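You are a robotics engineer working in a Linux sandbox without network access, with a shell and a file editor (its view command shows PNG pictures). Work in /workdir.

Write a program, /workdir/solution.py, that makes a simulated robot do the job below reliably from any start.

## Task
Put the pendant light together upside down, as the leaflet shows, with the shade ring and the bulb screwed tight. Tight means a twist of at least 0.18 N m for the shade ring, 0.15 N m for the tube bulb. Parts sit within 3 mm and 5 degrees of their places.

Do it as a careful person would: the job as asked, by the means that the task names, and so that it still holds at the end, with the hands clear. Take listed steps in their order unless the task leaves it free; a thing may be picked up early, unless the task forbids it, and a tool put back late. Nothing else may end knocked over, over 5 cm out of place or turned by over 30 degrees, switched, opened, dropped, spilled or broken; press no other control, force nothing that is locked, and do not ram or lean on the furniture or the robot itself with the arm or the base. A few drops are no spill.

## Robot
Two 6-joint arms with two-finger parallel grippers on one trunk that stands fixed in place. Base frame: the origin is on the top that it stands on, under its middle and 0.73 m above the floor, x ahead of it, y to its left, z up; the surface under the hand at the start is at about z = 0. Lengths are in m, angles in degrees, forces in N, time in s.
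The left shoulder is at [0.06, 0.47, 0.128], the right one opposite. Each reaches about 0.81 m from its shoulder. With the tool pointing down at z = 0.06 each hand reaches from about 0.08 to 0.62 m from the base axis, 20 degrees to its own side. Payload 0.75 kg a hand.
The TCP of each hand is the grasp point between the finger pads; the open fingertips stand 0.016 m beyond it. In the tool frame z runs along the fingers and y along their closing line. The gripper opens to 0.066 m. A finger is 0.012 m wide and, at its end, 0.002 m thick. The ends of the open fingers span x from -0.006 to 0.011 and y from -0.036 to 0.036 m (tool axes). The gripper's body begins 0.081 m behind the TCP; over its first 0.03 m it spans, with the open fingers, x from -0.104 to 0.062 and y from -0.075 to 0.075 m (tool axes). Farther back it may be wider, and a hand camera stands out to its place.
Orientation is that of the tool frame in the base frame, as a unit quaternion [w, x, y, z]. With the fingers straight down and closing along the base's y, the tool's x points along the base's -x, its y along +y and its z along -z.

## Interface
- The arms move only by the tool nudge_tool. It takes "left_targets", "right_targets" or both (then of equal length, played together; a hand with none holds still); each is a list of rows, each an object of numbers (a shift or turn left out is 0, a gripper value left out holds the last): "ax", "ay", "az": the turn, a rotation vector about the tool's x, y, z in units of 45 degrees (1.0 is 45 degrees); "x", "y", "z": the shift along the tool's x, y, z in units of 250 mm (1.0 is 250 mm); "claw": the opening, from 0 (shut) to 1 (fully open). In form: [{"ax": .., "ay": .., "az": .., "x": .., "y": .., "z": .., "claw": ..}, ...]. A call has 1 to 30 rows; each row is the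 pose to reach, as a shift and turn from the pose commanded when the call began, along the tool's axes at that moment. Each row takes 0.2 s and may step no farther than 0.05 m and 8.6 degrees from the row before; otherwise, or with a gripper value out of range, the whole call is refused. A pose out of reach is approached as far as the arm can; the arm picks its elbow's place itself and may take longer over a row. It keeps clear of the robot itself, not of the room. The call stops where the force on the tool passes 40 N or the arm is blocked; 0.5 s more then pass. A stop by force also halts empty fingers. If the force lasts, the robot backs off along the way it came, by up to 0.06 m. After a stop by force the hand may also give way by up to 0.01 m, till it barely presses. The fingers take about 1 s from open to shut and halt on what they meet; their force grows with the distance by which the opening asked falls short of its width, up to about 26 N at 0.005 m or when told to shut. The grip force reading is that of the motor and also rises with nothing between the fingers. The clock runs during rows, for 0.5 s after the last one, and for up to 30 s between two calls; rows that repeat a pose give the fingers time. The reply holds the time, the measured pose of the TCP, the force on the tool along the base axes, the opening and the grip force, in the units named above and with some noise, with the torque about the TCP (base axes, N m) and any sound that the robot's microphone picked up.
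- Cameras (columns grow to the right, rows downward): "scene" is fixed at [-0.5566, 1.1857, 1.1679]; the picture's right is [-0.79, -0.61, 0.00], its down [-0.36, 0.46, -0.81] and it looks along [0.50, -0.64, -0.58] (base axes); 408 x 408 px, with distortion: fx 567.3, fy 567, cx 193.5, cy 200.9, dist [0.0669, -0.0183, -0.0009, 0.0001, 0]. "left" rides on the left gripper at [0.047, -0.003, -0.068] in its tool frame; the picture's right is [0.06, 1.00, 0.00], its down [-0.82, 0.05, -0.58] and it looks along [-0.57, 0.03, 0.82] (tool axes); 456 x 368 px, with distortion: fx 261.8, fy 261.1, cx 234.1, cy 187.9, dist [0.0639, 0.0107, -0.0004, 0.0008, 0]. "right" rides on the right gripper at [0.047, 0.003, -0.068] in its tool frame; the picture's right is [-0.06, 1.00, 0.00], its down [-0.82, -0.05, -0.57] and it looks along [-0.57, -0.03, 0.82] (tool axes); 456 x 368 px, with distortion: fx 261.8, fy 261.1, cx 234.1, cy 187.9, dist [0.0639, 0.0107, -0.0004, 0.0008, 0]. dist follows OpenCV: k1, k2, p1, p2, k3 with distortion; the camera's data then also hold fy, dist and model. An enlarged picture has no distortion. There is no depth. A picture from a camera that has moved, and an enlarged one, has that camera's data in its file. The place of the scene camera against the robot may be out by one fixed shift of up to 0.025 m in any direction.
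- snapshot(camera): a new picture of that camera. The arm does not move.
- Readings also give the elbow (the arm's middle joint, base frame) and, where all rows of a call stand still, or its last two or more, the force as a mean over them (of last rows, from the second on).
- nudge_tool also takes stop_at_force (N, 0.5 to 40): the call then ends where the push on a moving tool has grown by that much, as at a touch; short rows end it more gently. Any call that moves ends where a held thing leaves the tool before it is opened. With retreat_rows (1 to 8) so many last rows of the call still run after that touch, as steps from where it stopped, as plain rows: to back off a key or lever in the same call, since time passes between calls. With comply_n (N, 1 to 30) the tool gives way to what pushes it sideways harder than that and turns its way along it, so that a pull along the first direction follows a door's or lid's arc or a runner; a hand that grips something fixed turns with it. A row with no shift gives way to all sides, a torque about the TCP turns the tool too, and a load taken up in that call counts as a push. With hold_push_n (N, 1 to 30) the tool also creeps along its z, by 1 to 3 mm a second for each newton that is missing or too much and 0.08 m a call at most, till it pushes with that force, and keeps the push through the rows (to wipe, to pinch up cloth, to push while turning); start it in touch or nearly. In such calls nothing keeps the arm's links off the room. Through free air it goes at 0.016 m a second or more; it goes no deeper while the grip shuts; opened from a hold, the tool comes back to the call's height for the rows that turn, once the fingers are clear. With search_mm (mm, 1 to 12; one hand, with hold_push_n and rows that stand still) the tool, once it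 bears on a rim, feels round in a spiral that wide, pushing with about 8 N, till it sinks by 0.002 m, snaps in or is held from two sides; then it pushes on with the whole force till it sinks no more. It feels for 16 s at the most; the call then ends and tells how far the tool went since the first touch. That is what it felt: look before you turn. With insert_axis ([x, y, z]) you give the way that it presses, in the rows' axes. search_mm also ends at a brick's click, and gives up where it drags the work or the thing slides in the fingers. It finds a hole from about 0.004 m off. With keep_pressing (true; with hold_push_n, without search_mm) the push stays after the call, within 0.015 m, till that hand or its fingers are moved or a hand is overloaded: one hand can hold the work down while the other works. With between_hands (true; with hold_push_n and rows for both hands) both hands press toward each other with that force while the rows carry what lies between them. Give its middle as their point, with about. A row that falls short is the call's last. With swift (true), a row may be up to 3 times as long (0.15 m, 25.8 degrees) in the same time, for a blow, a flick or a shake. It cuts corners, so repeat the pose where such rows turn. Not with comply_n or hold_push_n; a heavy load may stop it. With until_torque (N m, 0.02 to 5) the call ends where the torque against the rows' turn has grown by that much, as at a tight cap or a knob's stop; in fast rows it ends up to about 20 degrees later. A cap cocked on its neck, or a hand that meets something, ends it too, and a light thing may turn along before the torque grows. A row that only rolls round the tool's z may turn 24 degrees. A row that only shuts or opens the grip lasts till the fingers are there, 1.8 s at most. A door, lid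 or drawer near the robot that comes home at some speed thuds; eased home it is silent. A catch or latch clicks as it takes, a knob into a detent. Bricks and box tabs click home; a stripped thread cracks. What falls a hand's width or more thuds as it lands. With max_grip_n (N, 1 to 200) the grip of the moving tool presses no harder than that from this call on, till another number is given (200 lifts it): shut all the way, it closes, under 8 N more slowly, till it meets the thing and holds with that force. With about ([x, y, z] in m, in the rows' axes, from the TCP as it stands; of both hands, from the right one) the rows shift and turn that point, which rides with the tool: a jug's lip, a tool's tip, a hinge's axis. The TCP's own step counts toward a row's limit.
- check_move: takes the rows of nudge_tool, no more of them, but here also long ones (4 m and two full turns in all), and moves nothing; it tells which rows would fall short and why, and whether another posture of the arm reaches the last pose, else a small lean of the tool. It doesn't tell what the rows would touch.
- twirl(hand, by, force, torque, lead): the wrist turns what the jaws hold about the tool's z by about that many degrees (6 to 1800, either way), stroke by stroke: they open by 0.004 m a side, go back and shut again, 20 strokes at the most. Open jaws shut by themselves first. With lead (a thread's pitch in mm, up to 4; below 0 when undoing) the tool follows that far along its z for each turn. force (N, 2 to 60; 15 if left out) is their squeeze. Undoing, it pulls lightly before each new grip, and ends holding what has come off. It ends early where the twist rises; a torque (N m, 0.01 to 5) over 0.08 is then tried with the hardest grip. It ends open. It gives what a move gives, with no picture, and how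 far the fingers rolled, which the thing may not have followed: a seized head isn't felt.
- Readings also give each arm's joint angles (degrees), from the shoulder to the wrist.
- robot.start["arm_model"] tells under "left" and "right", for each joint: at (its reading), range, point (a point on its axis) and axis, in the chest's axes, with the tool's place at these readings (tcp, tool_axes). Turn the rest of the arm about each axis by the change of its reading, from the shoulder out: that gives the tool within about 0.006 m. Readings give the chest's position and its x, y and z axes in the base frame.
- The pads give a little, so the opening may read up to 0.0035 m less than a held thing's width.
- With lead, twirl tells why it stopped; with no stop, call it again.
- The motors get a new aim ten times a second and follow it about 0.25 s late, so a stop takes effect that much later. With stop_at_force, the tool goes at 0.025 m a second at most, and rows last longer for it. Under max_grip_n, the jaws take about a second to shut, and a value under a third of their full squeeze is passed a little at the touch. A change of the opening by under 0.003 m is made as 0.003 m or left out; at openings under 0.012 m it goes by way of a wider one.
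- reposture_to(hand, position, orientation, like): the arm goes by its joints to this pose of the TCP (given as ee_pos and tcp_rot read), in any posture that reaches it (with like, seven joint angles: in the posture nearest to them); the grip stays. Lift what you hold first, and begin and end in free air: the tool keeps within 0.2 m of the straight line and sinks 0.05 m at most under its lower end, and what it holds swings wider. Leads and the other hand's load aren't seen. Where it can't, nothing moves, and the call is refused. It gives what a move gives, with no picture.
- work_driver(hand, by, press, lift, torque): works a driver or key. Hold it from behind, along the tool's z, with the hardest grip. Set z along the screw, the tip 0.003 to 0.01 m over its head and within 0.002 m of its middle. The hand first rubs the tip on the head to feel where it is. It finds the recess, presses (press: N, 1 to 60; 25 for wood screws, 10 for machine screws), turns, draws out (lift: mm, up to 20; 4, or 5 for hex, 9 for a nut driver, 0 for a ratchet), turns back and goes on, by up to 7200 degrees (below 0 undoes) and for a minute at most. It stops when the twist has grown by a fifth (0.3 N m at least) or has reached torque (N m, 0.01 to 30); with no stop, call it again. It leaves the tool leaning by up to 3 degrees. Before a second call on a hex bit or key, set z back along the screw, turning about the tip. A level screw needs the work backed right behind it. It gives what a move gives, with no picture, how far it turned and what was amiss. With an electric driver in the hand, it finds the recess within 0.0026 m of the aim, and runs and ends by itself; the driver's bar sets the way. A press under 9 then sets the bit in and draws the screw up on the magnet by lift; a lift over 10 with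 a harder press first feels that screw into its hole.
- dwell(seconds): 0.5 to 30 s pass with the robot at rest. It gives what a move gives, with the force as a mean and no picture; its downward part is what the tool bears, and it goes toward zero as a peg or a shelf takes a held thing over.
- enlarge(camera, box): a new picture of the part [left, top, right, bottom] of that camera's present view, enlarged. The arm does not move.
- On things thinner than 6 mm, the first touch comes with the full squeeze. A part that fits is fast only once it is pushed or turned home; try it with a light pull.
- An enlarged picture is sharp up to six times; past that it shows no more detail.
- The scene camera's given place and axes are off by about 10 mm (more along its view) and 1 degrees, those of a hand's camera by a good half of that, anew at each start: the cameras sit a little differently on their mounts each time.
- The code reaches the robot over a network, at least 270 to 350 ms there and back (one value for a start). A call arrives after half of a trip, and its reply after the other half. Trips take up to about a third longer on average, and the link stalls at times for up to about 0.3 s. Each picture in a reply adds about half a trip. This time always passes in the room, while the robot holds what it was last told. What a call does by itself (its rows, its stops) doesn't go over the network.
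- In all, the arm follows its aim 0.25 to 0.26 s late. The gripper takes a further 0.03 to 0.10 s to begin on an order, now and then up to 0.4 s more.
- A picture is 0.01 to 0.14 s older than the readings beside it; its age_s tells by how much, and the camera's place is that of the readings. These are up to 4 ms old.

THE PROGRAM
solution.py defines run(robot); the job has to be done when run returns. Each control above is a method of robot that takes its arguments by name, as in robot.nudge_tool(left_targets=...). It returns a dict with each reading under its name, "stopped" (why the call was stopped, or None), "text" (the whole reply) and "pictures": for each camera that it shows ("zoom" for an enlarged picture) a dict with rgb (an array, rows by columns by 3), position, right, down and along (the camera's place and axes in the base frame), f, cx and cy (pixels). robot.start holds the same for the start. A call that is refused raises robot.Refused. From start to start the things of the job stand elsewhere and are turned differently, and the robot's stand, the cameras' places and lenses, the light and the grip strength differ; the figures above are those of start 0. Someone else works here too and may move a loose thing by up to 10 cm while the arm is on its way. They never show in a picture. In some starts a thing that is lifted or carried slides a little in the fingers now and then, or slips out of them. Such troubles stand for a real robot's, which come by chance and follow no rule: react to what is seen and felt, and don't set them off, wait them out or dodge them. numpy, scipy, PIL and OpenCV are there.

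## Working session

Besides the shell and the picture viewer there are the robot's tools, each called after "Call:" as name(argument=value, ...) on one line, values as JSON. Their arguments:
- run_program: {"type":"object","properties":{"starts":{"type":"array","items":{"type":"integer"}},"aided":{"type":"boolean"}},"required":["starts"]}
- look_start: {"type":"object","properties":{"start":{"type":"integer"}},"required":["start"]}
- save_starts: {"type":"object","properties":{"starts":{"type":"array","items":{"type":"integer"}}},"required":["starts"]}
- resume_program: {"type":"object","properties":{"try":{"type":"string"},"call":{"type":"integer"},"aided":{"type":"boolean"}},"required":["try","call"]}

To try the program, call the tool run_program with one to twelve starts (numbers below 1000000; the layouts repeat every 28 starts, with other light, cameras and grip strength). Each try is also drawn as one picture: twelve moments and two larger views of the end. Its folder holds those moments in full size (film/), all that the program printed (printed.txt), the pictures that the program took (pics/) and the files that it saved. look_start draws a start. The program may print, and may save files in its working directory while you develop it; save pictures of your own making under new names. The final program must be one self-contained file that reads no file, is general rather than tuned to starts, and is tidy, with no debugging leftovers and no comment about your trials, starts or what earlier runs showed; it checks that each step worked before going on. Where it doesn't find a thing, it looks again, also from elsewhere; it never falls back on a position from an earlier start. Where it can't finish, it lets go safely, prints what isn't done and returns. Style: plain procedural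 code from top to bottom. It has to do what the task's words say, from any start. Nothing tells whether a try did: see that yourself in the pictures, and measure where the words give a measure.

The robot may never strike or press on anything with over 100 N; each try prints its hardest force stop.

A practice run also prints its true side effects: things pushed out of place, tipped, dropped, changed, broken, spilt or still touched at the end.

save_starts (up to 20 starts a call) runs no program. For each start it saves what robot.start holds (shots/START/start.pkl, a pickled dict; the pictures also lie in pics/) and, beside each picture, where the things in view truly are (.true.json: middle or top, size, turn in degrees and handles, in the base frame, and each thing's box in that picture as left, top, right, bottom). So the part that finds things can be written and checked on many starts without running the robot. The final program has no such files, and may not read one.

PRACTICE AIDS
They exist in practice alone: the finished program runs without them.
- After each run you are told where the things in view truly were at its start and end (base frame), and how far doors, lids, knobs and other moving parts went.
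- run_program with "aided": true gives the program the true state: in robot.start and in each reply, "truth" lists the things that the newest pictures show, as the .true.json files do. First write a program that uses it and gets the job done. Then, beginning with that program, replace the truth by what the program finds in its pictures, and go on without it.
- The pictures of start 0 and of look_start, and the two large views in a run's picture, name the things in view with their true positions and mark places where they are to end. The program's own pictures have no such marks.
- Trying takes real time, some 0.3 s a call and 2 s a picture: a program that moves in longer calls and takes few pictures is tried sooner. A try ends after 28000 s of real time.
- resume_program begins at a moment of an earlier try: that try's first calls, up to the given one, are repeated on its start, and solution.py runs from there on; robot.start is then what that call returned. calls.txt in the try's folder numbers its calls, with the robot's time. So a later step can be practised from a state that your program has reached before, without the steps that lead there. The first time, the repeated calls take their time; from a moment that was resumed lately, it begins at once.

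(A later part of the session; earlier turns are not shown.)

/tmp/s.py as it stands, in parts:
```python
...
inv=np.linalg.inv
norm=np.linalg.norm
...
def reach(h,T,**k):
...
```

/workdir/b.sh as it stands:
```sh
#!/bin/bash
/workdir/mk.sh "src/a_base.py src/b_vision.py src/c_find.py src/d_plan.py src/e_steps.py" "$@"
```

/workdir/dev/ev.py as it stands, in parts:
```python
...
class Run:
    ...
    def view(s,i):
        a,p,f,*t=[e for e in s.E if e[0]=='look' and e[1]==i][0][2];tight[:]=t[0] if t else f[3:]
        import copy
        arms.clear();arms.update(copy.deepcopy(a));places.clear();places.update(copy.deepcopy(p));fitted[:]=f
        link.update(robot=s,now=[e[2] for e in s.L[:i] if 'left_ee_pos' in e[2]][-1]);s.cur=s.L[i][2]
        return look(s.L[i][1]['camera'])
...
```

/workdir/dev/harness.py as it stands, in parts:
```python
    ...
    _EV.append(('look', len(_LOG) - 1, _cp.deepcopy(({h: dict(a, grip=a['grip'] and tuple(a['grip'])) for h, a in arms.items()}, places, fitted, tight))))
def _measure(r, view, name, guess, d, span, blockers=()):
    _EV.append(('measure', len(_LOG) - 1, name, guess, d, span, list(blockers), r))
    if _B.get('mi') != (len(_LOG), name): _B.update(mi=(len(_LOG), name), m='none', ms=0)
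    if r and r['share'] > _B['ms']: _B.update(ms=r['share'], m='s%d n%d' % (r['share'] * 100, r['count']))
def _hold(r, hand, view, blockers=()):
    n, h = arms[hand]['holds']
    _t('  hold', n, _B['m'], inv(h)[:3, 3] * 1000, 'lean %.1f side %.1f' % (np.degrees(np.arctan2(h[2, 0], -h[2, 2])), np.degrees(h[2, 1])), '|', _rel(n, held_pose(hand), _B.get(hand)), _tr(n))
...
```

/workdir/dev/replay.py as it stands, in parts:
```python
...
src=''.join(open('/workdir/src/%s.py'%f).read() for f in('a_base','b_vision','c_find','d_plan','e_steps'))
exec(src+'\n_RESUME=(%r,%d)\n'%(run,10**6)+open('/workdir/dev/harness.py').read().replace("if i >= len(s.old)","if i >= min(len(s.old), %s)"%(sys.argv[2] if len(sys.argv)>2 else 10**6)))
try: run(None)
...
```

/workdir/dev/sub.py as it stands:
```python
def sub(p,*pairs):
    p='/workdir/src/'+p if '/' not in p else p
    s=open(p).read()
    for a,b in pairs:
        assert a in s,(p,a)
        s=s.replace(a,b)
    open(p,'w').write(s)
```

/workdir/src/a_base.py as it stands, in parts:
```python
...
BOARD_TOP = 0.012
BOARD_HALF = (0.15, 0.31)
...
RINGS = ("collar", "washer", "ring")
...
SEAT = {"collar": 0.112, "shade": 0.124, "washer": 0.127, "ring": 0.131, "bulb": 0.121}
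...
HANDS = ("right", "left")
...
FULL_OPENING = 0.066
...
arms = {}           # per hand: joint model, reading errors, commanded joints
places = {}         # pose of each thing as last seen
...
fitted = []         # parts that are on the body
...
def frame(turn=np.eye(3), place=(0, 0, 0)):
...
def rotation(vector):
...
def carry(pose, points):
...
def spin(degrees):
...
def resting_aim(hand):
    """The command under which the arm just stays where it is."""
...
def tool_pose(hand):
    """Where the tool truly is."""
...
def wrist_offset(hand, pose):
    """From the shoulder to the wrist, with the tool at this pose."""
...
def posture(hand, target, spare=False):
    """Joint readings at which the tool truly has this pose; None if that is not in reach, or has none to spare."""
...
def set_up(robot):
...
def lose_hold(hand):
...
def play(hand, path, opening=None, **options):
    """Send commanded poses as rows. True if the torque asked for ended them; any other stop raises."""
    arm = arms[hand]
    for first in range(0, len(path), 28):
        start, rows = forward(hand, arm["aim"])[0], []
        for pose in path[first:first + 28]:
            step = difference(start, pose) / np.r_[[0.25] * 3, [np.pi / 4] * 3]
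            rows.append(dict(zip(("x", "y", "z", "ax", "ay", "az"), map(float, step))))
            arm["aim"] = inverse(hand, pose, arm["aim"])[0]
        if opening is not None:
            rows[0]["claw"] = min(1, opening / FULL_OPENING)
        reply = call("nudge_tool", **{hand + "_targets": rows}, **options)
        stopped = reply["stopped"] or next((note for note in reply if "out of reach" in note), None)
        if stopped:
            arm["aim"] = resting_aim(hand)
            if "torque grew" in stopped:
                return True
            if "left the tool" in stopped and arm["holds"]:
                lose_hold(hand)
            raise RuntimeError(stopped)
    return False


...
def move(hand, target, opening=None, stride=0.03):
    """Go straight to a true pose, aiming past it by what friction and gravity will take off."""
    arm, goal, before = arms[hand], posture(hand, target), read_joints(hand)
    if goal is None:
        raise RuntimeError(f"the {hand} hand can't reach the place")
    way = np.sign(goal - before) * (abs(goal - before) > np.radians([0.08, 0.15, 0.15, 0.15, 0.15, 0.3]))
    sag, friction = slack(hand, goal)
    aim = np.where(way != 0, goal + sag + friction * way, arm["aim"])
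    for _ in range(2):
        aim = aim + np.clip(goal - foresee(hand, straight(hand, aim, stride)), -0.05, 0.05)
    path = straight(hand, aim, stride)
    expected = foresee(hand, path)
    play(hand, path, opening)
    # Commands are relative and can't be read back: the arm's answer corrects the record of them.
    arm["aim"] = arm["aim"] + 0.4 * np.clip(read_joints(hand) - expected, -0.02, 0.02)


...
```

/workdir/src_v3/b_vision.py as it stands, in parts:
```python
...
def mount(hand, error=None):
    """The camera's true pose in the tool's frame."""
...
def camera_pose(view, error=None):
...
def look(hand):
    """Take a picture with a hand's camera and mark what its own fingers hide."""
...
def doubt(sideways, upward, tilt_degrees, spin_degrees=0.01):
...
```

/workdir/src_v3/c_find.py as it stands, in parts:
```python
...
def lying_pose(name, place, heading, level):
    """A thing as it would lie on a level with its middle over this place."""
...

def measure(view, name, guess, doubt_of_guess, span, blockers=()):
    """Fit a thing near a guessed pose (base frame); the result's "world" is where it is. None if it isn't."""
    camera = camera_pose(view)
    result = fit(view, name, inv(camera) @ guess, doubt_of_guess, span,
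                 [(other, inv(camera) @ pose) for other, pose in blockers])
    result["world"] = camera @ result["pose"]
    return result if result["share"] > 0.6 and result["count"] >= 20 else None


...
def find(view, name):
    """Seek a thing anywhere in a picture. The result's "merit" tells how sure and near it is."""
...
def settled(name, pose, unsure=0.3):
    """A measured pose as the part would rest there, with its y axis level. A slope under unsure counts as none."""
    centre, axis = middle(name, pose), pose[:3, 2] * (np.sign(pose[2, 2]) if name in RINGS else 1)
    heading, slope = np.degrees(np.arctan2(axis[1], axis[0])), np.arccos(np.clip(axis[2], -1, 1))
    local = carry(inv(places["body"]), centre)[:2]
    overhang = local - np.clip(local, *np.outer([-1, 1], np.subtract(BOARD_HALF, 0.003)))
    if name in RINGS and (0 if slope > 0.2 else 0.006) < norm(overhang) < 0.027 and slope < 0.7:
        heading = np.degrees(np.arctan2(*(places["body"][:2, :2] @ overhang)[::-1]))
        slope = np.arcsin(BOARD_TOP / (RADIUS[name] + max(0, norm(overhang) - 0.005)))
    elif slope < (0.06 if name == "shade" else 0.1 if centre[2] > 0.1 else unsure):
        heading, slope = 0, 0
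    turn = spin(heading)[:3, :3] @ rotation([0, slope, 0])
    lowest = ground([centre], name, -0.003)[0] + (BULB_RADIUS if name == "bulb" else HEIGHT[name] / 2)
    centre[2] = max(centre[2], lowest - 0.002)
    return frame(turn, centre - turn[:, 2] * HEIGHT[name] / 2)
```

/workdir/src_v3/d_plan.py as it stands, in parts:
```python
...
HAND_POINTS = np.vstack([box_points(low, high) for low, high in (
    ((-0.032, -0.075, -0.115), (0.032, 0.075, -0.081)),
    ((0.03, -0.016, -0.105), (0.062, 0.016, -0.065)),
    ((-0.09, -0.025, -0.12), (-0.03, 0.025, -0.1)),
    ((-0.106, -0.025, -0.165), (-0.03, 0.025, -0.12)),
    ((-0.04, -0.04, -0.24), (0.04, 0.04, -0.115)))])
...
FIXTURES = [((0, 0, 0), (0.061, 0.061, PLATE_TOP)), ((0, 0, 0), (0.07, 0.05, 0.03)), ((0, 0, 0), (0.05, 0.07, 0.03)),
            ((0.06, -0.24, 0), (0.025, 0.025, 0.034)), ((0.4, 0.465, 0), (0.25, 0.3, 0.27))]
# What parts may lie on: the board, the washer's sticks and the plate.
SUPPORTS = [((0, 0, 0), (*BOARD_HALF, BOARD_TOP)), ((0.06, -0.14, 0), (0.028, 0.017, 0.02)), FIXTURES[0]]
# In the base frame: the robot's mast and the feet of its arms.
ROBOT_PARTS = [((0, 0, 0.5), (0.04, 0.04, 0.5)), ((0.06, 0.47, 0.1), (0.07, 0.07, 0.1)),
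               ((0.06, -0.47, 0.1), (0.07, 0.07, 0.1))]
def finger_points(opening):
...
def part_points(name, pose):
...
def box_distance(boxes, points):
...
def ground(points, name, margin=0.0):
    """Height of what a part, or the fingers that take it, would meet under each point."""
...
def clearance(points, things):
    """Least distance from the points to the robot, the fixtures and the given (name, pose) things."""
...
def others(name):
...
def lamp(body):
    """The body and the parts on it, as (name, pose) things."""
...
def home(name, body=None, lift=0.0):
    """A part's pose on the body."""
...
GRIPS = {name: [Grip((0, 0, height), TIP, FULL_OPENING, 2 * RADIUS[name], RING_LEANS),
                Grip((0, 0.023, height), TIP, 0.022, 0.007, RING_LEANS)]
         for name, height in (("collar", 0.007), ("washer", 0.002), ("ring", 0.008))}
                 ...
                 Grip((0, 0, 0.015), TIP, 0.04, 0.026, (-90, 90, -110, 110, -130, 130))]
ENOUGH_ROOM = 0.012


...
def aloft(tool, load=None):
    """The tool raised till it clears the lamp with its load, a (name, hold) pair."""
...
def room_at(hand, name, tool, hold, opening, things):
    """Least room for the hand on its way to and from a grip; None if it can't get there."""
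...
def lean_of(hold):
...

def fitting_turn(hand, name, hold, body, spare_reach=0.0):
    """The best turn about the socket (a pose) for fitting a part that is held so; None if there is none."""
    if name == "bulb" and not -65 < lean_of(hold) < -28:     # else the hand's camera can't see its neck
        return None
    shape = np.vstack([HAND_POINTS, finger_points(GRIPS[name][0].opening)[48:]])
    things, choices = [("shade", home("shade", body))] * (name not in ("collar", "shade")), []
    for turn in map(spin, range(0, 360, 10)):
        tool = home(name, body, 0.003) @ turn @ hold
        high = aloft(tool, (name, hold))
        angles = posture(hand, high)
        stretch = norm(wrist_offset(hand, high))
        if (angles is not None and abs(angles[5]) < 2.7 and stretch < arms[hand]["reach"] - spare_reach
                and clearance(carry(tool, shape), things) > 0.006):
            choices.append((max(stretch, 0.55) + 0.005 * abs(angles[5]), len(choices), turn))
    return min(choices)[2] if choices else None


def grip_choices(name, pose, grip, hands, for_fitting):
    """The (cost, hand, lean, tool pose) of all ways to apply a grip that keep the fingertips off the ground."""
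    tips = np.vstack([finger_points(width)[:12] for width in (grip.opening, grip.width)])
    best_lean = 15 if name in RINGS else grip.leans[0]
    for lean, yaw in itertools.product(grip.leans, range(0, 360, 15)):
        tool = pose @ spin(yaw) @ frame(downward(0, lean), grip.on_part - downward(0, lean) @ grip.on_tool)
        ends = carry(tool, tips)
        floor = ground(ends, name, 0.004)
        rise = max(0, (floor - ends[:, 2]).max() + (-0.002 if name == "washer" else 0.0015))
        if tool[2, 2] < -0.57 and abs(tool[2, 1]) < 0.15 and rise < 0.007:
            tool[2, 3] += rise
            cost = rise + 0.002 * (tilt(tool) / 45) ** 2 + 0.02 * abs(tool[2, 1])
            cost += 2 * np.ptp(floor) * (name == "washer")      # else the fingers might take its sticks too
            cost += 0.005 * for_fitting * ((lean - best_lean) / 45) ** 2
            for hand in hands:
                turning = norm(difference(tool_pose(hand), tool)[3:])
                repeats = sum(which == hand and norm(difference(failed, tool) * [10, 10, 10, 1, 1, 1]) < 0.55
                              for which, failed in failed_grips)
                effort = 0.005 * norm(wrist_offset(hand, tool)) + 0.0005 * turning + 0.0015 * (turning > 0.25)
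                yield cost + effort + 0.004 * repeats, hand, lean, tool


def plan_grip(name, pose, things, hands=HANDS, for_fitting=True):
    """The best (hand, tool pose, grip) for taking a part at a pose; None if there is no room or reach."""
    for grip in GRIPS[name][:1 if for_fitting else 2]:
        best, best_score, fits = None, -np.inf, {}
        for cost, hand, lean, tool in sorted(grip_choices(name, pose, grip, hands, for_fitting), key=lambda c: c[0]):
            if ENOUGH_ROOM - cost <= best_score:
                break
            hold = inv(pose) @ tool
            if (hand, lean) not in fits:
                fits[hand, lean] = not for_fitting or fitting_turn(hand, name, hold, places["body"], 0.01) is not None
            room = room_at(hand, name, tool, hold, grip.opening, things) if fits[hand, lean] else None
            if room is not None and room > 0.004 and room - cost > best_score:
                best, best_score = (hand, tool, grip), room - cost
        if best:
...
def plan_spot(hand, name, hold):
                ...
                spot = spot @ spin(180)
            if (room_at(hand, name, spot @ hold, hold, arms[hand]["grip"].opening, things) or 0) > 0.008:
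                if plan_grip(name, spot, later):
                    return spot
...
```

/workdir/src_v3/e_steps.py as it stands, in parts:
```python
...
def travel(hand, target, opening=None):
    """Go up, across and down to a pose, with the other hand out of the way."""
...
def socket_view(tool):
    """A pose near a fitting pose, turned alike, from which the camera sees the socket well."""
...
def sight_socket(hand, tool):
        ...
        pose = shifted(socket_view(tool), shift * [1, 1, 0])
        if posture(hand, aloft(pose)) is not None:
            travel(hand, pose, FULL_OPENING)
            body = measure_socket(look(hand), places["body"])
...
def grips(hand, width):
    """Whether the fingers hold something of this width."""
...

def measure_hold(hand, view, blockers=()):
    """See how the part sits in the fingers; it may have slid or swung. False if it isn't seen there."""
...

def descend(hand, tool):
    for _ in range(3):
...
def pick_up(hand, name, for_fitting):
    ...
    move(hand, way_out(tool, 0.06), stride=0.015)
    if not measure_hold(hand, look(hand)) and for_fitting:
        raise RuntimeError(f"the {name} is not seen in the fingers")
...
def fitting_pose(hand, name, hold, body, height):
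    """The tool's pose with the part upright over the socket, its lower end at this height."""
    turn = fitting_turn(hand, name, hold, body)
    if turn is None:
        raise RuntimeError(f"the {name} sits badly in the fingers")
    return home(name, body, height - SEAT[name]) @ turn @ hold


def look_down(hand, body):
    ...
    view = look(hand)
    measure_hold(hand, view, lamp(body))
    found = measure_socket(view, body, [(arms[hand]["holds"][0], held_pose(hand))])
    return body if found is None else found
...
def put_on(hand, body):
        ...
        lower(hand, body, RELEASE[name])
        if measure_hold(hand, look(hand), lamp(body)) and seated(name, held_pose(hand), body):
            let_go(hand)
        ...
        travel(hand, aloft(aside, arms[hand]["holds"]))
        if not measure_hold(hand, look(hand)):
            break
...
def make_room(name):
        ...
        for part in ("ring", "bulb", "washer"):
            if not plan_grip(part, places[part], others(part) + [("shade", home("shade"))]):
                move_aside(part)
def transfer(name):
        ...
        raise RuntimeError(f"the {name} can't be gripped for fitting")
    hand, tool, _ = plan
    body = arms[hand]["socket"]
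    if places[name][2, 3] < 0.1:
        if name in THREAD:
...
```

```bash
cd /workdir && python3 - <<'E'
exec(open('dev/sub.py').read())
sub('a_base.py',
("""        stopped = reply["stopped"] or next((note for note in reply if "out of reach" in note), None)
        if stopped:
            arm["aim"] = resting_aim(hand)
""","""        stopped = reply["stopped"]
        if stopped or "out of reach" in reply["text"]:
            arm["aim"] = resting_aim(hand)
        if stopped:
"""),
("""    play(hand, path, opening)
    # Commands""","""    play(hand, path, opening)
    if norm(tool_pose(hand)[:3, 3] - target[:3, 3]) > 0.025:
        raise RuntimeError(f"the {hand} hand didn't get to the place")
    # Commands"""))
s=open('src/d_plan.py').read()
a=s.index('def fitting_turn');b=s.index('def grip_choices')
s=s[:a]+'''def fitting_turn(hand, name, hold, body, spare=True):
    """The best turn about the socket (a pose) for fitting a part that is held so; None if there is none."""
    if name == "bulb" and not -65 < lean_of(hold) < -28:     # else the hand's camera can't see its neck
        return None
    shape = np.vstack([HAND_POINTS, finger_points(GRIPS[name][0].opening)[48:]])
    things, choices = [("shade", home("shade", body))] * (name not in ("collar", "shade")), []
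    if clearance(carry(home(name, body, 0.003) @ hold, shape), things) < (0.006 if spare else 0.002):
        return None
    for turn in map(spin, range(0, 360, 10)):
        tool = home(name, body, 0.003) @ turn @ hold
        high = aloft(tool, (name, hold))
        angles = posture(hand, high, spare)
        if angles is not None and posture(hand, tool, spare) is not None:
            strain = max(norm(wrist_offset(hand, high)), 0.55) + 0.005 * abs(angles[5]) - 0.1 * min(angles[4], 0.7)
            choices.append((strain, len(choices), turn))
    return min(choices)[2] if choices else None


'''+s[b:]
open('src/d_plan.py','w').write(s)
sub('d_plan.py',
('''def plan_grip(name, pose, things, hands=HANDS, for_fitting=True):
    """The best (hand, tool pose, grip) for taking a part at a pose; None if there is no room or reach."""
    for grip in GRIPS[name][:1 if for_fitting else 2]:
''','''def plan_grip(name, pose, things, hands=HANDS, for_fitting=True, least_room=0.004):
    """The best (hand, tool pose, grip) for taking a part at a pose; None if there is no room or reach."""
    for least, grip in list(itertools.product((least_room, 0), GRIPS[name]))[:1 if for_fitting else None]:
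'''),
('places["body"], 0.01) is not None','places["body"]) is not None'),
("room > 0.004 and room - cost","room > least and room - cost"),
("if plan_grip(name, spot, later):","if plan_grip(name, spot, later, least_room=AMPLE_ROOM):"),
("or 0) > 0.008:","or 0) > AMPLE_ROOM:"),
("ENOUGH_ROOM = 0.012\n","AMPLE_ROOM = 0.009      # round the hand, where a later grip is counted on\nENOUGH_ROOM = 0.012     # more is no better\n"))
sub('e_steps.py',
("""    turn = fitting_turn(hand, name, hold, body)
    if turn is None:
        raise RuntimeError(f"the {name} sits badly in the fingers")
    return home(name, body, height - SEAT[name]) @ turn @ hold
""","""    for spare in (True, False):
        turn = fitting_turn(hand, name, hold, body, spare)
        if turn is not None:
            return home(name, body, height - SEAT[name]) @ turn @ hold
    raise RuntimeError(f"the {name} sits badly in the fingers")
"""),
("if posture(hand, aloft(pose)) is not None:\n            travel(hand, pose, FULL_OPENING)","if posture(hand, pose) is not None and posture(hand, aloft(pose)) is not None:\n            travel(hand, pose, FULL_OPENING)"),
("""others(part) + [("shade", home("shade"))]):""","""others(part) + [("shade", home("shade"))], least_room=AMPLE_ROOM):"""),
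("""    hand, tool, _ = plan
    body = arms[hand]["socket"]
""","""    hand, tool, _ = plan
    arms[hand]["origin"], body = tool, arms[hand]["socket"]
"""))
sub('c_find.py',
("""    elif slope < (0.06""","""    elif name == "washer" and 0 < norm(off_sticks) < 0.04 and centre[2] < 0.04:
        heading, slope = np.degrees(np.arctan2(*(places["body"][:2, :2] @ off_sticks)[::-1])), 0.19
    elif slope < (0.06"""),
("""    if name in RINGS and (0 if slope""","""    off_sticks = local - np.clip(local, *(STICKS[0][:2] + np.outer([-1, 1], (0.01, 0.015))))
    if name in RINGS and (0 if slope"""))
sub('d_plan.py',
("SUPPORTS = [((0, 0, 0), (*BOARD_HALF, BOARD_TOP)), ((0.06, -0.14, 0), (0.028, 0.017, 0.02)), FIXTURES[0]]",
 "STICKS = ((0.06, -0.14, 0), (0.028, 0.017, 0.02))\nSUPPORTS = [((0, 0, 0), (*BOARD_HALF, BOARD_TOP)), STICKS, FIXTURES[0]]"))
E
python3 - <<'E'
exec(open('/workdir/dev/ev.py').read().split("if __name__")[0])
def V(run,i):
    R=Run(run);R.start=R.L[0][2];set_up(R);st={h:arms[h]['stretched'] for h in HANDS}
    v=R.view(max(k for k in R.looks if k<=i))
    for h in HANDS:arms[h]['stretched']=st[h]
    return R,v
R,v=V('030_start33',454);places['bulb']=settled('bulb',find(v,'bulb')['world'])
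for ff in (True,False):
    t=time.time();p=plan_grip('bulb',places['bulb'],others('bulb'),for_fitting=ff)
    print(ff,p and (p[0],lean_of(inv(places['bulb'])@p[1]),p[2].opening,room_at(p[0],'bulb',p[1],inv(places['bulb'])@p[1],p[2].opening,others('bulb'))),time.time()-t)
print(places['bulb'][:3,2]*10)
R,v=V('030_start31',275);p=plan_grip('bulb',places['bulb'],others('bulb'));h=p[0];f=fitting_pose(h,'bulb',inv(places['bulb'])@p[1],places['body'],.16)
print(h,np.degrees(posture(h,f)),np.degrees(posture(h,socket_view(f))))
E
```

```text
Traceback (most recent call last):
  File "<stdin>", line 7, in <module>
  File "<stdin>", line 4, in V
  File "<string>", line 15, in view
  File "<string>", line 61, in look
  File "<string>", line 185, in read_joints
  File "<string>", line 174, in inverse
KeyError: 'stretched'
```

```bash
cd /workdir && python3 - <<'E'
exec(open('dev/sub.py').read())
sub('/workdir/dev/ev.py',("places.clear();places.update(copy.deepcopy(p))","[x.setdefault('stretched',0.1955) for x in arms.values()];places.clear();places.update(copy.deepcopy(p))"))
E
python3 - <<'E'
exec(open('/workdir/dev/ev.py').read().split("if __name__")[0])
def V(run,i):
    R=Run(run);return R,R.view(max(k for k in R.looks if k<=i))
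R,v=V('030_start33',454);places['bulb']=settled('bulb',find(v,'bulb')['world'])
for ff in (True,False):
    t=time.time();p=plan_grip('bulb',places['bulb'],others('bulb'),for_fitting=ff)
    print(ff,p and (p[0],lean_of(inv(places['bulb'])@p[1]),p[2].opening,room_at(p[0],'bulb',p[1],inv(places['bulb'])@p[1],p[2].opening,others('bulb'))),time.time()-t)
print(places['bulb'][:3,2]*10)
R,v=V('030_start31',275);p=plan_grip('bulb',places['bulb'],others('bulb'));h=p[0];f=fitting_pose(h,'bulb',inv(places['bulb'])@p[1],places['body'],.16)
print(h,np.degrees(posture(h,f)),np.degrees(posture(h,socket_view(f))))
E
```

```text
True None 0.4951660633087158
False None 0.6948041915893555
[ 4.1 -9.1 -0.3]
right [ 66.5  11.1  87.5  13.6  35.2 -25. ] [ 64.    1.4 105.   20.   28.7 -33.6]
```

```bash
cd /workdir && python3 - <<'E'
exec(open('dev/sub.py').read())
sub('d_plan.py',
("""    best_lean = 15 if name in RINGS else grip.leans[0]
""","""    best_lean = 15 if name in RINGS else grip.leans[0]
    most_slant = 0.75 if name == "bulb" and not for_fitting else 0.15      # of the closing line
"""),
("abs(tool[2, 1]) < 0.15 and","abs(tool[2, 1]) < most_slant and"))
E
cat > dev/t18.py <<'E'
# which random placements round the lamp can't be gripped
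exec(open('/workdir/dev/ev.py').read().split("if __name__")[0])
import multiprocessing as mp
cv2.setNumThreads(1)
R=Run('030_start33');v=R.view(454)
for h in HANDS:arms[h]['error']*=0
def one(a):
    name,seed=a;rng=np.random.default_rng(seed)
    body=frame(np.eye(3),[rng.choice([.215,.265,.315]),rng.choice([-.06,-.01,.04]),0]);places.clear();places['body']=body
    fitted[:]=list(SEAT)[:list(SEAT).index(name)]
    for n in fitted:places[n]=home(n)
    while 1:
        ang,r=rng.uniform(0,6.283),rng.uniform(.07,.17);p=body[:2,3]+r*np.array([np.cos(ang),np.sin(ang)]);hd=rng.uniform(0,360)
        P=lying_pose(name,p,hd,ground([[*p,.02]],name)[0]);pts=part_points(name,P)
        if box_distance(FIXTURES+[STICKS],pts-body[:3,3])>0.001 and box_distance(ROBOT_PARTS,pts)>.002:break
    P=settled(name,P);t=time.time()
    k=0 if plan_grip(name,P,others(name)) else 1 if plan_grip(name,P,others(name),for_fitting=False) else 2
    return k,(body[:2,3]*1000).astype(int).tolist(),((p-body[:2,3])*1000).astype(int).tolist(),int(hd)
for name in sys.argv[2:]:
    with mp.Pool(2) as p:o=p.map(one,[(name,s) for s in range(int(sys.argv[1]))])
    print(name,np.bincount([x[0] for x in o],minlength=3),[x[1:] for x in o if x[0]==2][:10])
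E
time python3 dev/t18.py 150 bulb ring washer collar
```

```text
bulb [ 15 121  14] [([315, -10], [139, 29], 63), ([315, 40], [157, -25], 303), ([265, -10], [132, -10], 242), ([315, 40], [145, 76], 220), ([315, -10], [124, -23], 231), ([315, 40], [87, -57], 246), ([215, -60], [74, 90], 124), ([265, 40], [89, 54], 100), ([265, -10], [121, -12], 239), ([265, 40], [-140, -11], 180)]
ring [120  24   6] [([315, 40], [102, 36], 147), ([265, -10], [-155, 68], 359), ([215, 40], [-136, -17], 240), ([315, -10], [-155, -39], 280), ([315, 40], [143, 73], 332), ([315, -60], [155, -60], 104)]
Still running in the background as job /tmp/bash_jobs.1000/b305f1273e1a (pid 6937).
```

```bash
cd /workdir && python3 - <<'E'
exec(open('dev/sub.py').read())
sub('c_find.py',
("def measure(view, name, guess, doubt_of_guess, span, blockers=()):","def measure(view, name, guess, doubt_of_guess, span, blockers=(), least_share=0.6):"),
("""result["share"] > 0.6 and result["count"] >= 20 else None""","""result["share"] > least_share and result["count"] > 32 * least_share else None"""))
s=open('src/e_steps.py').read()
a=s.index('def measure_hold');b=s.index('def descend')
s=s[:a]+'''def measure_hold(hand, view, body, anew=False):
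    """See how the part sits in the fingers; it may have slid or swung. False if it isn't seen there.

    Unless it is measured anew, the hold stays as it was but for one that fits the picture clearly better.
    """
    (name, hold), grip = arms[hand]["holds"], arms[hand]["grip"]
    if not grips(hand, grip.width):
        lose_hold(hand)
    hold = spin(-np.degrees(np.arctan2(-hold[0, 1], hold[1, 1]))) @ hold
    tool, pivot, found = camera_pose(view) @ inv(mount(hand)), frame(place=grip.on_tool), []
    unmoved = measure(view, name, tool @ inv(hold), doubt(0.0001, 0.0001, 0.1), 0.001, lamp(body), 0.4)
    if not anew and unmoved and unmoved["share"] > 0.8:
        return True
    unsure = np.r_[0.004, 0.002, 0.004, np.radians([3 if grip.on_part[1] else 1, 6, 0.01])]
    slides = [(0, 0, 0), (0.004, 0, 0), (-0.004, 0, 0), (0, 0, -0.004), (0, 0, 0.004), (0, 0, -0.008)]
    for swing in (0, 15, -15, 35, -35) if anew else (0, 15, -15):
        guess = tool @ pivot @ frame(rotation([0, np.radians(swing), 0])) @ inv(pivot) @ inv(hold)
        found += filter(None, (measure(view, name, guess @ frame(place=slide), unsure, 0.004, lamp(body))
                               for slide in slides))
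        if any(result["share"] > 0.75 for result in found):
            break
    best = max(found, key=quality, default=None)
    if best and (anew or not unmoved or best["count"] > 1.3 * unmoved["count"]):
        hold = inv(best["world"]) @ tool
    arms[hand]["holds"] = name, hold
    return bool(best or unmoved)


'''+s[b:]
open('src/e_steps.py','w').write(s)
sub('e_steps.py',
("if not measure_hold(hand, look(hand)) and for_fitting:","""if not measure_hold(hand, look(hand), places["body"], anew=True) and for_fitting:"""),
("measure_hold(hand, view, lamp(body))\n    found","measure_hold(hand, view, body)\n    found"),
("if measure_hold(hand, look(hand), lamp(body)) and","if measure_hold(hand, look(hand), body) and"),
("if not measure_hold(hand, look(hand)):","if not measure_hold(hand, look(hand), body, anew=True):"))
sub('/workdir/dev/harness.py',
("def _measure(r, view, name, guess, d, span, blockers=()):","def _measure(r, view, name, guess, d, span, blockers=(), least=0):"),
("def _hold(r, hand, view, blockers=()):","def _hold(r, hand, view, body, anew=False):"))
E
cat /tmp/bash_jobs.1000/b305f1273e1a/stdout | tail -3; grep -B12 -A3 "shade has slipped" runs/030_start28/trace.txt | cut -c1-170 | tail -9;  grep -B4 -A3 "bulb has slipped" runs/030_start50/trace.txt | cut -c1-170
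```

```text
ring [120  24   6] [([315, 40], [102, 36], 147), ([265, -10], [-155, 68], 359), ([215, 40], [-136, -17], 240), ([315, -10], [-155, -39], 280), ([315, 40], [143, 73], 332), ([315, -60], [155, -60], 104)]
washer [103  43   4] [([315, 40], [102, 36], 147), ([265, -10], [-155, 68], 359), ([315, -10], [-155, -39], 280), ([315, -60], [155, -60], 104)]
collar [143   4   3] [([265, -10], [-155, 68], 359), ([315, -10], [-155, -39], 280), ([315, -60], [155, -60], 104)]
110  192   again shade s100 n67 [ 25.1 250.7  34.5] t0 true [ 22 250  34] t0
113  196   claw left 0 w 0.0035 tcp [  3.2 340.2  57.2] true [ 19 249  34] t0
116  200   hold shade s100 n32 [  6.5 -93.1  47.4] lean 0.0 side 0.5 | [ 20.4 248.6  91.5] t1 true [ 18 250  92] t1
117  200 STOP stopped in row 6 (left hand): the held thing left the tool; the commanded pose is now the measured one
117  200 SOUND ['heard: thud']
117  202 TROUBLE s100 n32 RuntimeError: the shade has slipped out of the fingers ['fit_part', 'transfer', 'put_on', 'travel', 'rise', 'move', 'play', 'lose_hold']
118  204   claw left 0.026 w 0.026 tcp [  2.7 340.5 207.3] true [ 19 249  34] t0
121  210 sought shade [ 19.9 249.1  32.4] t0 true [ 19 249  34] t0
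123  215 socket left s70 n45 [1.1 1.5 1.5]
 39   86   again bulb s100 n41 [  35.1 -294.2   37.1] t87 true [  35 -293   34] t90
 41   88   again bulb s92 n37 [  35.7 -294.    36.9] t87 true [  35 -293   34] t90
 46   95   claw right 0 w 0.0243 tcp [  -2.6 -266.6   42.5] true [  35 -293   34] t90
 48   97 STOP stopped in row 1 (right hand): the held thing left the tool; the commanded pose is now the measured one
 48   98 TROUBLE s92 n37 RuntimeError: the bulb has slipped out of the fingers ['fit_part', 'make_room', 'move_aside', 'pick_up', 'move', 'play', 'lose_hold']
 49  100   claw right 0.026 w 0.0259 tcp [  -2.6 -266.9   66.5] true [  31 -293   33] t90
 54  108 sought bulb [  30.9 -294.7   35.6] t87 true [  31 -293   33] t90
 54  108 PICK right bulb False
```

```bash
cd /workdir && grep -A8 " 54  108 PICK" runs/030_start50/trace.txt | cut -c1-150; grep -h -A4 "claw .* 0 w 0.02[3-7]" runs/02[89]*/trace.txt | grep -E "hold|laid|STOP" | cut -c1-150 | head; ./b.sh
```

```text
 54  108 PICK right bulb False
 57  115   again bulb s100 n102 [  32.1 -294.8   36.8] t89 true [  31 -293   33] t90
 59  117   again bulb s100 n94 [  32.  -294.4   36.2] t90 true [  31 -293   33] t90
 62  122   claw right 0 w 0.0237 tcp [   1.8 -271.2   45.8] true [  31 -293   33] t90
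 65  126   hold bulb s90 n75 [16.4 -0.1 14.6] lean -90.8 side -0.1 | [  33.9 -295.5   91.9] t90 true [  33 -293   91] t94
 71  138   claw right 0.04 w 0.0397 tcp [   3.5 -334.1   36. ] true [   0 -369   21] t90
 73  142 laid [   0.5 -372.    22.4] t90 true [   0 -369   21] t90
 75  148 socket right s96 n74 [-1.4 -2.5  2.7]
 75  148 PICK right collar True
 93  158   hold bulb s88 n76 [19.7  0.4  8.2] lean -111.1 side -0.9 | [ 112.3 -244.7   90.2] t88 true [ 110 -244   91] t93
101  178 laid [ 138.2 -375.9   21.8] t90 true [ 141 -374   21] t90
 93  163   hold bulb s93 n74 [17.1  0.  15.9] lean -84.8 side 0.6 | [-107.8  -26.8   92. ] t86 true [-108  -26   93] t89
101  181 laid [-206.3  261.5   22.5] t90 true [-212  266   22] t90
 47   91   hold bulb s91 n64 [-12.4   0.1   4. ] lean 111.9 side 0.1 | [  18.5 -280.9   96.3] t87 true [  19 -281   94] t90
 55  106 laid [ -76.  -244.5   34.8] t90 true [ -72 -243   33] t90
 94  157   hold bulb s84 n44 [-12.1  -0.6  12.3] lean 85.5 side -1.0 | [-72.  -97.6  97. ] t82 true [-72 -99  97] t90
103  173 laid [ -80.6 -192.4   32.9] t90 true [ -81 -194   34] t90
```

Call:
run_program(starts=[31,33,34,36,37,38,39,40,41,42,43,44], aided=true)

```text
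start 31: the program ran to its end; ended at 656 s after 371 calls; force stops 0; side effects: none; picture: runs/031_start31/film.png
truly, at the start (base frame, m): brass collar middle [0.15, -0.01, 0.018], turned -70.0 degrees; enamel shade middle [0.26, 0.34, 0.034], turned -26.0 degrees; fibre washer middle [0.325, -0.1, 0.022], turned -90.0 degrees; shade ring middle [0.122, -0.145, 0.019], turned 126.0 degrees; tube bulb middle [0.215, -0.228, 0.034], turned 118.0 degrees; pendant body middle [0.265, 0.04, 0.077], turned -90.0 degrees; light kit board middle [0.265, 0.04, 0.017], turned -90.0 degrees; leaflet middle [0.518, 0.42, 0.133], turned -90.0 degrees
truly, at the end (base frame, m): enamel shade middle [0.265, 0.04, 0.145], turned -52.0 degrees; fibre washer middle [0.265, 0.039, 0.129], turned -137.0 degrees; shade ring middle [0.265, 0.04, 0.138], turned 45.0 degrees; tube bulb middle [0.265, 0.04, 0.176], turned -172.0 degrees; leaflet middle [0.518, 0.42, 0.133], turned -90.0 degrees
The pendant light is together.

start 33: the program ran to its end; ended at 1260 s after 612 calls; force stops 0; side effects: none; picture: runs/031_start33/film.png
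truly, at the start (base frame, m): brass collar middle [0.45, -0.263, 0.016], turned 158.0 degrees; enamel shade middle [0.267, 0.27, 0.034], turned -22.0 degrees; fibre washer middle [0.375, -0.1, 0.022], turned -90.0 degrees; shade ring middle [0.319, -0.182, 0.019], turned -33.0 degrees; tube bulb middle [0.207, 0.015, 0.034], turned 116.0 degrees; pendant body middle [0.315, 0.04, 0.077], turned -90.0 degrees; light kit board middle [0.315, 0.04, 0.017], turned -90.0 degrees; leaflet middle [0.568, 0.42, 0.133], turned -90.0 degrees
truly, at the end (base frame, m): enamel shade middle [0.314, 0.04, 0.145], turned -18.0 degrees; fibre washer middle [0.315, 0.04, 0.129], turned 154.0 degrees; shade ring middle [0.315, 0.04, 0.138], turned -78.0 degrees; tube bulb middle [0.315, 0.04, 0.176], turned -166.0 degrees; leaflet middle [0.568, 0.42, 0.133], turned -90.0 degrees
Trouble: the collar has slipped out of the fingers.
Trouble: the bulb has slipped out of the fingers.
Trouble: the bulb can't be gripped for fitting.
Trouble: the bulb has slipped out of the fingers.
Trouble: the bulb can't be gripped for fitting.
Trouble: the bulb can't be gripped for fitting.
Trouble: the bulb is no longer there.
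Trouble: the bulb can't be gripped for fitting.
Trouble: the bulb can't be gripped for fitting.
Trouble: the bulb can't be gripped for fitting.
The pendant light is together.

start 34: the program ran to its end; ended at 643 s after 366 calls; force stops 0; side effects: none; picture: runs/031_start34/film.png
truly, at the start (base frame, m): brass collar middle [0.148, -0.152, 0.018], turned 160.0 degrees; enamel shade middle [0.226, 0.234, 0.034], turned 58.0 degrees; fibre washer middle [0.325, -0.15, 0.022], turned -90.0 degrees; shade ring middle [0.151, -0.051, 0.019], turned -85.0 degrees; tube bulb middle [0.293, -0.344, 0.021], turned -99.0 degrees; pendant body middle [0.265, -0.01, 0.077], turned -90.0 degrees; light kit board middle [0.265, -0.01, 0.017], turned -90.0 degrees; leaflet middle [0.518, 0.37, 0.133], turned -90.0 degrees
truly, at the end (base frame, m): enamel shade middle [0.264, -0.009, 0.145], turned 48.0 degrees; fibre washer middle [0.265, -0.011, 0.129], turned -121.0 degrees; shade ring middle [0.265, -0.01, 0.138], turned 120.0 degrees; tube bulb middle [0.265, -0.01, 0.176], turned 3.0 degrees; leaflet middle [0.518, 0.37, 0.133], turned -90.0 degrees
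The pendant light is together.

start 36: the program ran to its end; ended at 740 s after 425 calls; force stops 0; side effects: none; picture: runs/031_start36/film.png
truly, at the start (base frame, m): brass collar middle [0.214, 0.092, 0.018], turned -91.0 degrees; enamel shade middle [0.328, 0.274, 0.034], turned 74.0 degrees; fibre washer middle [0.375, -0.15, 0.022], turned -90.0 degrees; shade ring middle [0.176, -0.116, 0.019], turned -56.0 degrees; tube bulb middle [0.171, -0.225, 0.034], turned -108.0 degrees; pendant body middle [0.315, -0.01, 0.077], turned -90.0 degrees; light kit board middle [0.315, -0.01, 0.017], turned -90.0 degrees; leaflet middle [0.568, 0.37, 0.133], turned -90.0 degrees
truly, at the end (base frame, m): enamel shade middle [0.314, -0.012, 0.145], turned 45.0 degrees; fibre washer middle [0.315, -0.011, 0.129], turned 103.0 degrees; shade ring middle [0.315, -0.011, 0.138], turned -140.0 degrees; tube bulb middle [0.315, -0.011, 0.176], turned -79.0 degrees; leaflet middle [0.568, 0.37, 0.133], turned -90.0 degrees
Trouble: the shade has slipped out of the fingers.
Trouble: the bulb has slipped out of the fingers.
The pendant light is together.

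start 37: the program ran to its end; ended at 655 s after 367 calls; force stops 0; side effects: none; picture: runs/031_start37/film.png
truly, at the start (base frame, m): brass collar middle [0.461, -0.145, 0.018], turned -162.0 degrees; enamel shade middle [0.245, 0.207, 0.034], turned -147.0 degrees; fibre washer middle [0.375, -0.15, 0.022], turned -90.0 degrees; shade ring middle [0.21, -0.236, 0.019], turned 141.0 degrees; tube bulb middle [0.377, -0.423, 0.022], turned 130.0 degrees; pendant body middle [0.315, -0.01, 0.077], turned -90.0 degrees; light kit board middle [0.315, -0.01, 0.017], turned -90.0 degrees
truly, at the end (base frame, m): enamel shade middle [0.314, -0.009, 0.145], turned -159.0 degrees; shade ring middle [0.315, -0.01, 0.138], turned 30.0 degrees; tube bulb middle [0.315, -0.01, 0.176], turned -79.0 degrees; leaflet middle [0.568, 0.37, 0.133], turned -90.0 degrees
The pendant light is together.

start 38: the program ran to its end; ended at 680 s after 387 calls; force stops 0; side effects: none; picture: runs/031_start38/film.png
truly, at the start (base frame, m): brass collar middle [0.129, -0.192, 0.018], turned -86.0 degrees; enamel shade middle [0.273, 0.337, 0.034], turned -45.0 degrees; fibre washer middle [0.325, -0.1, 0.022], turned -90.0 degrees; shade ring middle [0.247, -0.204, 0.019], turned -66.0 degrees; tube bulb middle [0.129, -0.043, 0.034], turned 70.0 degrees; pendant body middle [0.265, 0.04, 0.077], turned -90.0 degrees; light kit board middle [0.265, 0.04, 0.017], turned -90.0 degrees; leaflet middle [0.518, 0.42, 0.133], turned -90.0 degrees
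truly, at the end (base frame, m): enamel shade middle [0.265, 0.04, 0.145], turned -88.0 degrees; fibre washer middle [0.265, 0.039, 0.129], turned 155.0 degrees; shade ring middle [0.265, 0.04, 0.138], turned 54.0 degrees; tube bulb middle [0.265, 0.04, 0.176], turned -80.0 degrees; leaflet middle [0.518, 0.42, 0.133], turned -90.0 degrees
The pendant light is together.

start 39: the program ran to its end; ended at 638 s after 365 calls; force stops 0; side effects: none; picture: runs/031_start39/film.png
truly, at the start (base frame, m): brass collar middle [0.132, -0.243, 0.018], turned -16.0 degrees; enamel shade middle [0.261, 0.251, 0.034], turned -109.0 degrees; fibre washer middle [0.325, -0.15, 0.022], turned -90.0 degrees; shade ring middle [0.407, -0.246, 0.019], turned -57.0 degrees; tube bulb middle [0.398, -0.165, 0.034], turned -121.0 degrees; pendant body middle [0.265, -0.01, 0.077], turned -90.0 degrees; light kit board middle [0.265, -0.01, 0.017], turned -90.0 degrees; leaflet middle [0.518, 0.37, 0.133], turned -90.0 degrees
truly, at the end (base frame, m): enamel shade middle [0.265, -0.01, 0.145], turned -111.0 degrees; shade ring middle [0.265, -0.01, 0.138], turned 93.0 degrees; tube bulb middle [0.265, -0.01, 0.176], turned -151.0 degrees; leaflet middle [0.518, 0.37, 0.133], turned -90.0 degrees
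The pendant light is together.

start 40: the program ran to its end; ended at 695 s after 398 calls; force stops 0; side effects: none; picture: runs/031_start40/film.png
truly, at the start (base frame, m): brass collar middle [0.156, -0.052, 0.015], turned 8.0 degrees; enamel shade middle [0.282, 0.261, 0.034], turned -152.0 degrees; fibre washer middle [0.375, -0.1, 0.022], turned -90.0 degrees; shade ring middle [0.29, -0.262, 0.019], turned -112.0 degrees; tube bulb middle [0.312, -0.168, 0.034], turned -89.0 degrees; pendant body middle [0.315, 0.04, 0.077], turned -90.0 degrees; light kit board middle [0.315, 0.04, 0.017], turned -90.0 degrees
truly, at the end (base frame, m): enamel shade middle [0.314, 0.041, 0.145], turned -163.0 degrees; fibre washer middle [0.314, 0.04, 0.129], turned 154.0 degrees; shade ring middle [0.314, 0.041, 0.138], turned -170.0 degrees; tube bulb middle [0.314, 0.041, 0.176], turned -167.0 degrees; leaflet middle [0.568, 0.42, 0.133], turned -90.0 degrees
Trouble: the bulb is no longer there.
The pendant light is together.

start 41: the program ran to its end; ended at 706 s after 389 calls; force stops 0; side effects: none; picture: runs/031_start41/film.png
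truly, at the start (base frame, m): brass collar middle [0.167, -0.169, 0.018], turned 90.0 degrees; enamel shade middle [0.273, 0.27, 0.034], turned 28.0 degrees; fibre washer middle [0.375, -0.1, 0.022], turned -90.0 degrees; shade ring middle [0.307, -0.173, 0.019], turned -99.0 degrees; tube bulb middle [0.269, -0.248, 0.034], turned -7.0 degrees; pendant body middle [0.315, 0.04, 0.077], turned -90.0 degrees; light kit board middle [0.315, 0.04, 0.017], turned -90.0 degrees
truly, at the end (base frame, m): enamel shade middle [0.314, 0.041, 0.145], turned 25.0 degrees; fibre washer middle [0.316, 0.04, 0.129], turned 153.0 degrees; shade ring middle [0.315, 0.04, 0.138], turned -149.0 degrees; tube bulb middle [0.315, 0.04, 0.176], turned -96.0 degrees; leaflet middle [0.568, 0.42, 0.133], turned -90.0 degrees
Trouble: the collar has slipped out of the fingers.
The pendant light is together.

start 42: the program ran to its end; ended at 676 s after 391 calls; force stops 0; side effects: none; picture: runs/031_start42/film.png
truly, at the start (base frame, m): brass collar middle [0.268, -0.336, 0.013], turned 92.0 degrees; enamel shade middle [0.264, 0.261, 0.034], turned -114.0 degrees; fibre washer middle [0.325, -0.15, 0.022], turned -90.0 degrees; shade ring middle [0.176, -0.2, 0.019], turned -94.0 degrees; tube bulb middle [0.374, -0.24, 0.034], turned -85.0 degrees; pendant body middle [0.265, -0.01, 0.077], turned -90.0 degrees; light kit board middle [0.265, -0.01, 0.017], turned -90.0 degrees
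truly, at the end (base frame, m): brass collar middle [0.265, -0.011, 0.118], turned 180.0 degrees; enamel shade middle [0.265, -0.012, 0.145], turned -122.0 degrees; fibre washer middle [0.265, -0.011, 0.129], turned 97.0 degrees; shade ring middle [0.265, -0.01, 0.138], turned 173.0 degrees; tube bulb middle [0.265, -0.01, 0.176], turned -77.0 degrees; leaflet middle [0.518, 0.37, 0.133], turned -90.0 degrees
Trouble: the shade is no longer there.
The pendant light is together.

start 43: the program ran to its end; ended at 793 s after 439 calls; force stops 0; side effects: none; picture: runs/031_start43/film.png
truly, at the start (base frame, m): brass collar middle [0.19, -0.147, 0.018], turned -19.0 degrees; enamel shade middle [0.27, 0.207, 0.034], turned -103.0 degrees; fibre washer middle [0.375, -0.15, 0.022], turned -90.0 degrees; shade ring middle [0.206, 0.007, 0.019], turned -30.0 degrees; tube bulb middle [0.3, -0.168, 0.034], turned 87.0 degrees; pendant body middle [0.315, -0.01, 0.077], turned -90.0 degrees; light kit board middle [0.315, -0.01, 0.017], turned -90.0 degrees; leaflet middle [0.568, 0.37, 0.133], turned -90.0 degrees
truly, at the end (base frame, m): brass collar middle [0.315, -0.009, 0.118], turned -145.0 degrees; enamel shade middle [0.316, -0.01, 0.145], turned -101.0 degrees; fibre washer middle [0.316, -0.01, 0.129], turned 134.0 degrees; shade ring middle [0.315, -0.01, 0.138], turned 135.0 degrees; tube bulb middle [0.315, -0.01, 0.176], turned -176.0 degrees; leaflet middle [0.568, 0.37, 0.133], turned -90.0 degrees
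Trouble: the bulb sits badly in the fingers.
The pendant light is together.

start 44: the program ran to its end; ended at 700 s after 407 calls; force stops 0; side effects: none; picture: runs/031_start44/film.png
truly, at the start (base frame, m): brass collar middle [0.262, -0.318, 0.018], turned 65.0 degrees; enamel shade middle [0.296, 0.196, 0.034], turned 132.0 degrees; fibre washer middle [0.375, -0.15, 0.022], turned -90.0 degrees; shade ring middle [0.211, -0.04, 0.019], turned 93.0 degrees; tube bulb middle [0.342, -0.342, 0.022], turned -3.0 degrees; leaflet middle [0.568, 0.37, 0.133], turned -90.0 degrees; pendant body middle [0.315, -0.01, 0.077], turned -90.0 degrees; light kit board middle [0.315, -0.01, 0.017], turned -90.0 degrees
truly, at the end (base frame, m): brass collar middle [0.315, -0.011, 0.118], turned 29.0 degrees; enamel shade middle [0.315, -0.009, 0.145], turned 121.0 degrees; fibre washer middle [0.316, -0.01, 0.129], turned -138.0 degrees; shade ring middle [0.315, -0.01, 0.138], turned -80.0 degrees; tube bulb middle [0.315, -0.01, 0.176], turned -31.0 degrees; leaflet middle [0.568, 0.37, 0.133], turned -90.0 degrees
Trouble: the bulb is no longer there.
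Trouble: the bulb is not seen on the body.
The pendant light is together.
```

```bash
cd /workdir && echo == 33; grep -E "bulb|laid" runs/031_start33/trace.txt | grep -v -E "again|down|lowered" | cut -c1-165 | head -50; python3 dev/t14.py 031
```

```text
== 33
 35   62 found bulb [-106.4  -24.6   33.2] t88 true [-108  -25   34] t90
 95  185 PICK left bulb False
105  207 TROUBLE s100 n97 RuntimeError: the bulb has slipped out of the fingers ['fit_part', 'make_room', 'move_aside', 'pick_up', 'move', 'play', 'lose_hold']
111  220 sought bulb [-103.7  -17.2   34.3] t89 true [-105  -18   34] t90
111  220 PICK left bulb False
123  239   hold bulb s96 n77 [16.3  0.3 17.2] lean -86.1 side -0.6 | [-103.9  -23.1   94.4] t87 true [-106  -20   96] t90
131  254 laid [-103.1  -22.4   32.8] t87 true [-105  -19   33] t90
317  572 PICK left bulb False
333  596   hold bulb s95 n68 [11.7  0.1  5.7] lean -128.1 side 1.1 | [-123.     1.3   93.8] t87 true [-130    7   95] t89
341  632 laid [-97.1 -25.5  34.2] t88 true [-105  -20   33] t90
341  632 TROUBLE s95 n68 RuntimeError: the bulb can't be gripped for fitting ['fit_part', 'transfer']
343  637 PICK left bulb False
358  663 TROUBLE s100 n69 RuntimeError: the bulb has slipped out of the fingers ['fit_part', 'transfer', 'move_aside', 'pick_up', 'move', 'play', 'lose_hold']
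363  677 sought bulb [-119.7   -5.3   34.4] t89 true [-122   -6   34] t90
363  677 PICK left bulb False
379  702   hold bulb s95 n64 [10.6  0.1  6.4] lean -127.8 side 1.8 | [-139.1   15.3   95.2] t87 true [-145   20   96] t89
389  739 laid [-112.3  -12.8   37.9] t88 true [-115   -3   34] t90
389  739 TROUBLE s95 n64 RuntimeError: the bulb can't be gripped for fitting ['fit_part', 'transfer']
391  744 PICK left bulb False
402  766   hold bulb s80 n86 [-8.9  0.5  3.4] lean 128.9 side -0.5 | [-136.6   22.4   93.5] t88 true [-140   24   94] t92
410  799 laid [-109.2   -7.6   36.1] t88 true [-116   -5   34] t90
410  799 TROUBLE s80 n86 RuntimeError: the bulb can't be gripped for fitting ['fit_part', 'transfer']
412  806 PICK left bulb False
422  836 sought bulb [-113.8   -4.1   34.6] t89 true [-116   -5   34] t90
422  836 PICK left bulb False
433  857   hold bulb s88 n60 [11.2  0.   6.8] lean -127.6 side 0.6 | [-134.3   14.7   94.9] t88 true [-140   19   96] t90
441  892 laid [-108.1  -10.1   34.7] t88 true [-111   -2   34] t90
441  892 TROUBLE s88 n60 RuntimeError: the bulb can't be gripped for fitting ['fit_part', 'transfer']
443  897 PICK left bulb False
454  919   hold bulb s87 n108 [-8.6  0.1  3.7] lean 127.2 side -0.1 | [-133.7   21.2   94. ] t87 true [-137   23   94] t91
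462  953 laid [-105.1   -6.6   35.8] t87 true [-110   -4   34] t90
462  953 TROUBLE s87 n108 RuntimeError: the bulb can't be gripped for fitting ['fit_part', 'transfer']
464  960 PICK left bulb False
476  986   hold bulb s80 n84 [-10.6   0.8   7.4] lean 122.9 side -0.8 | [-105.5   36.4   97.5] t83 true [-106   42   98] t87
484 1021 laid [-110.8  -10.5   37.7] t83 true [-100   16   41] t70
484 1021 TROUBLE s80 n84 RuntimeError: the bulb can't be gripped for fitting ['fit_part', 'transfer']
487 1031 PICK left bulb False
510 1074   hold bulb s87 n50 [-11.    0.2  15.4] lean 84.3 side -0.3 | [-111.    29.1  100.9] t63 true [-111   31  103] t70
518 1094 laid [-76.1 208.6  34.5] t90 true [-79 211  34] t90
524 1103 PICK left bulb True
535 1121   hold bulb s92 n103 [52.7  0.3 42.5] lean -51.1 side -0.4 | [-104.6  207.8   92.8] t87 true [-108  208   96] t90
539 1130   hold bulb s76 n92 [51.9  0.1 42.3] lean -55.1 side -0.2 | [  2.5  -3.  223. ] t4 true [  0  -3 225] t5
541 1132   hold bulb s85 n105 [51.9  0.1 42.3] lean -55.1 side -0.2 | [ -2.6   0.9 218.5] t0 true [ -4   1 220] t1
546 1137   hold bulb s86 n107 [51.9  0.1 42.3] lean -55.1 side -0.2 | [ -0.6  -0.9 211.6] t1 true [ -4  -1 213] t1
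557 1149   hold bulb s80 n99 [51.9  0.1 42.3] lean -55.1 side -0.2 | [  1.8  -0.2 189.8] t1 true [ -1   0 192] t0
562 1161 SEAT bulb s87 n136 z+9.5 true [  0   0 187] t0
610 1255 SEAT bulb s83 n124 z+0.1 true [  0   0 176] t0
collar 12 median [-0.1  0.1  0.2 67.8] sd [0.7 0.3 0.7 7.7]
shade 12 median [ 1.   1.   1.5 55.5] sd [0.6 1.  1.2 2.5]
washer 12 median [-0.1  0.3  0.6 73.8] sd [0.6 0.3 0.6 8.3]
ring 12 median [-0.2  0.1 -0.3 65.7] sd [ 0.7  0.4  0.9 14.3]
bulb 13 median [1.9 0.3 0.9 4.5] sd [1.5 1.1 1.  2.6]
[-3.   0.1  0.2  0.8  0.8  1.7  1.9  2.   2.3  2.4  2.4  2.5  3.1]
```

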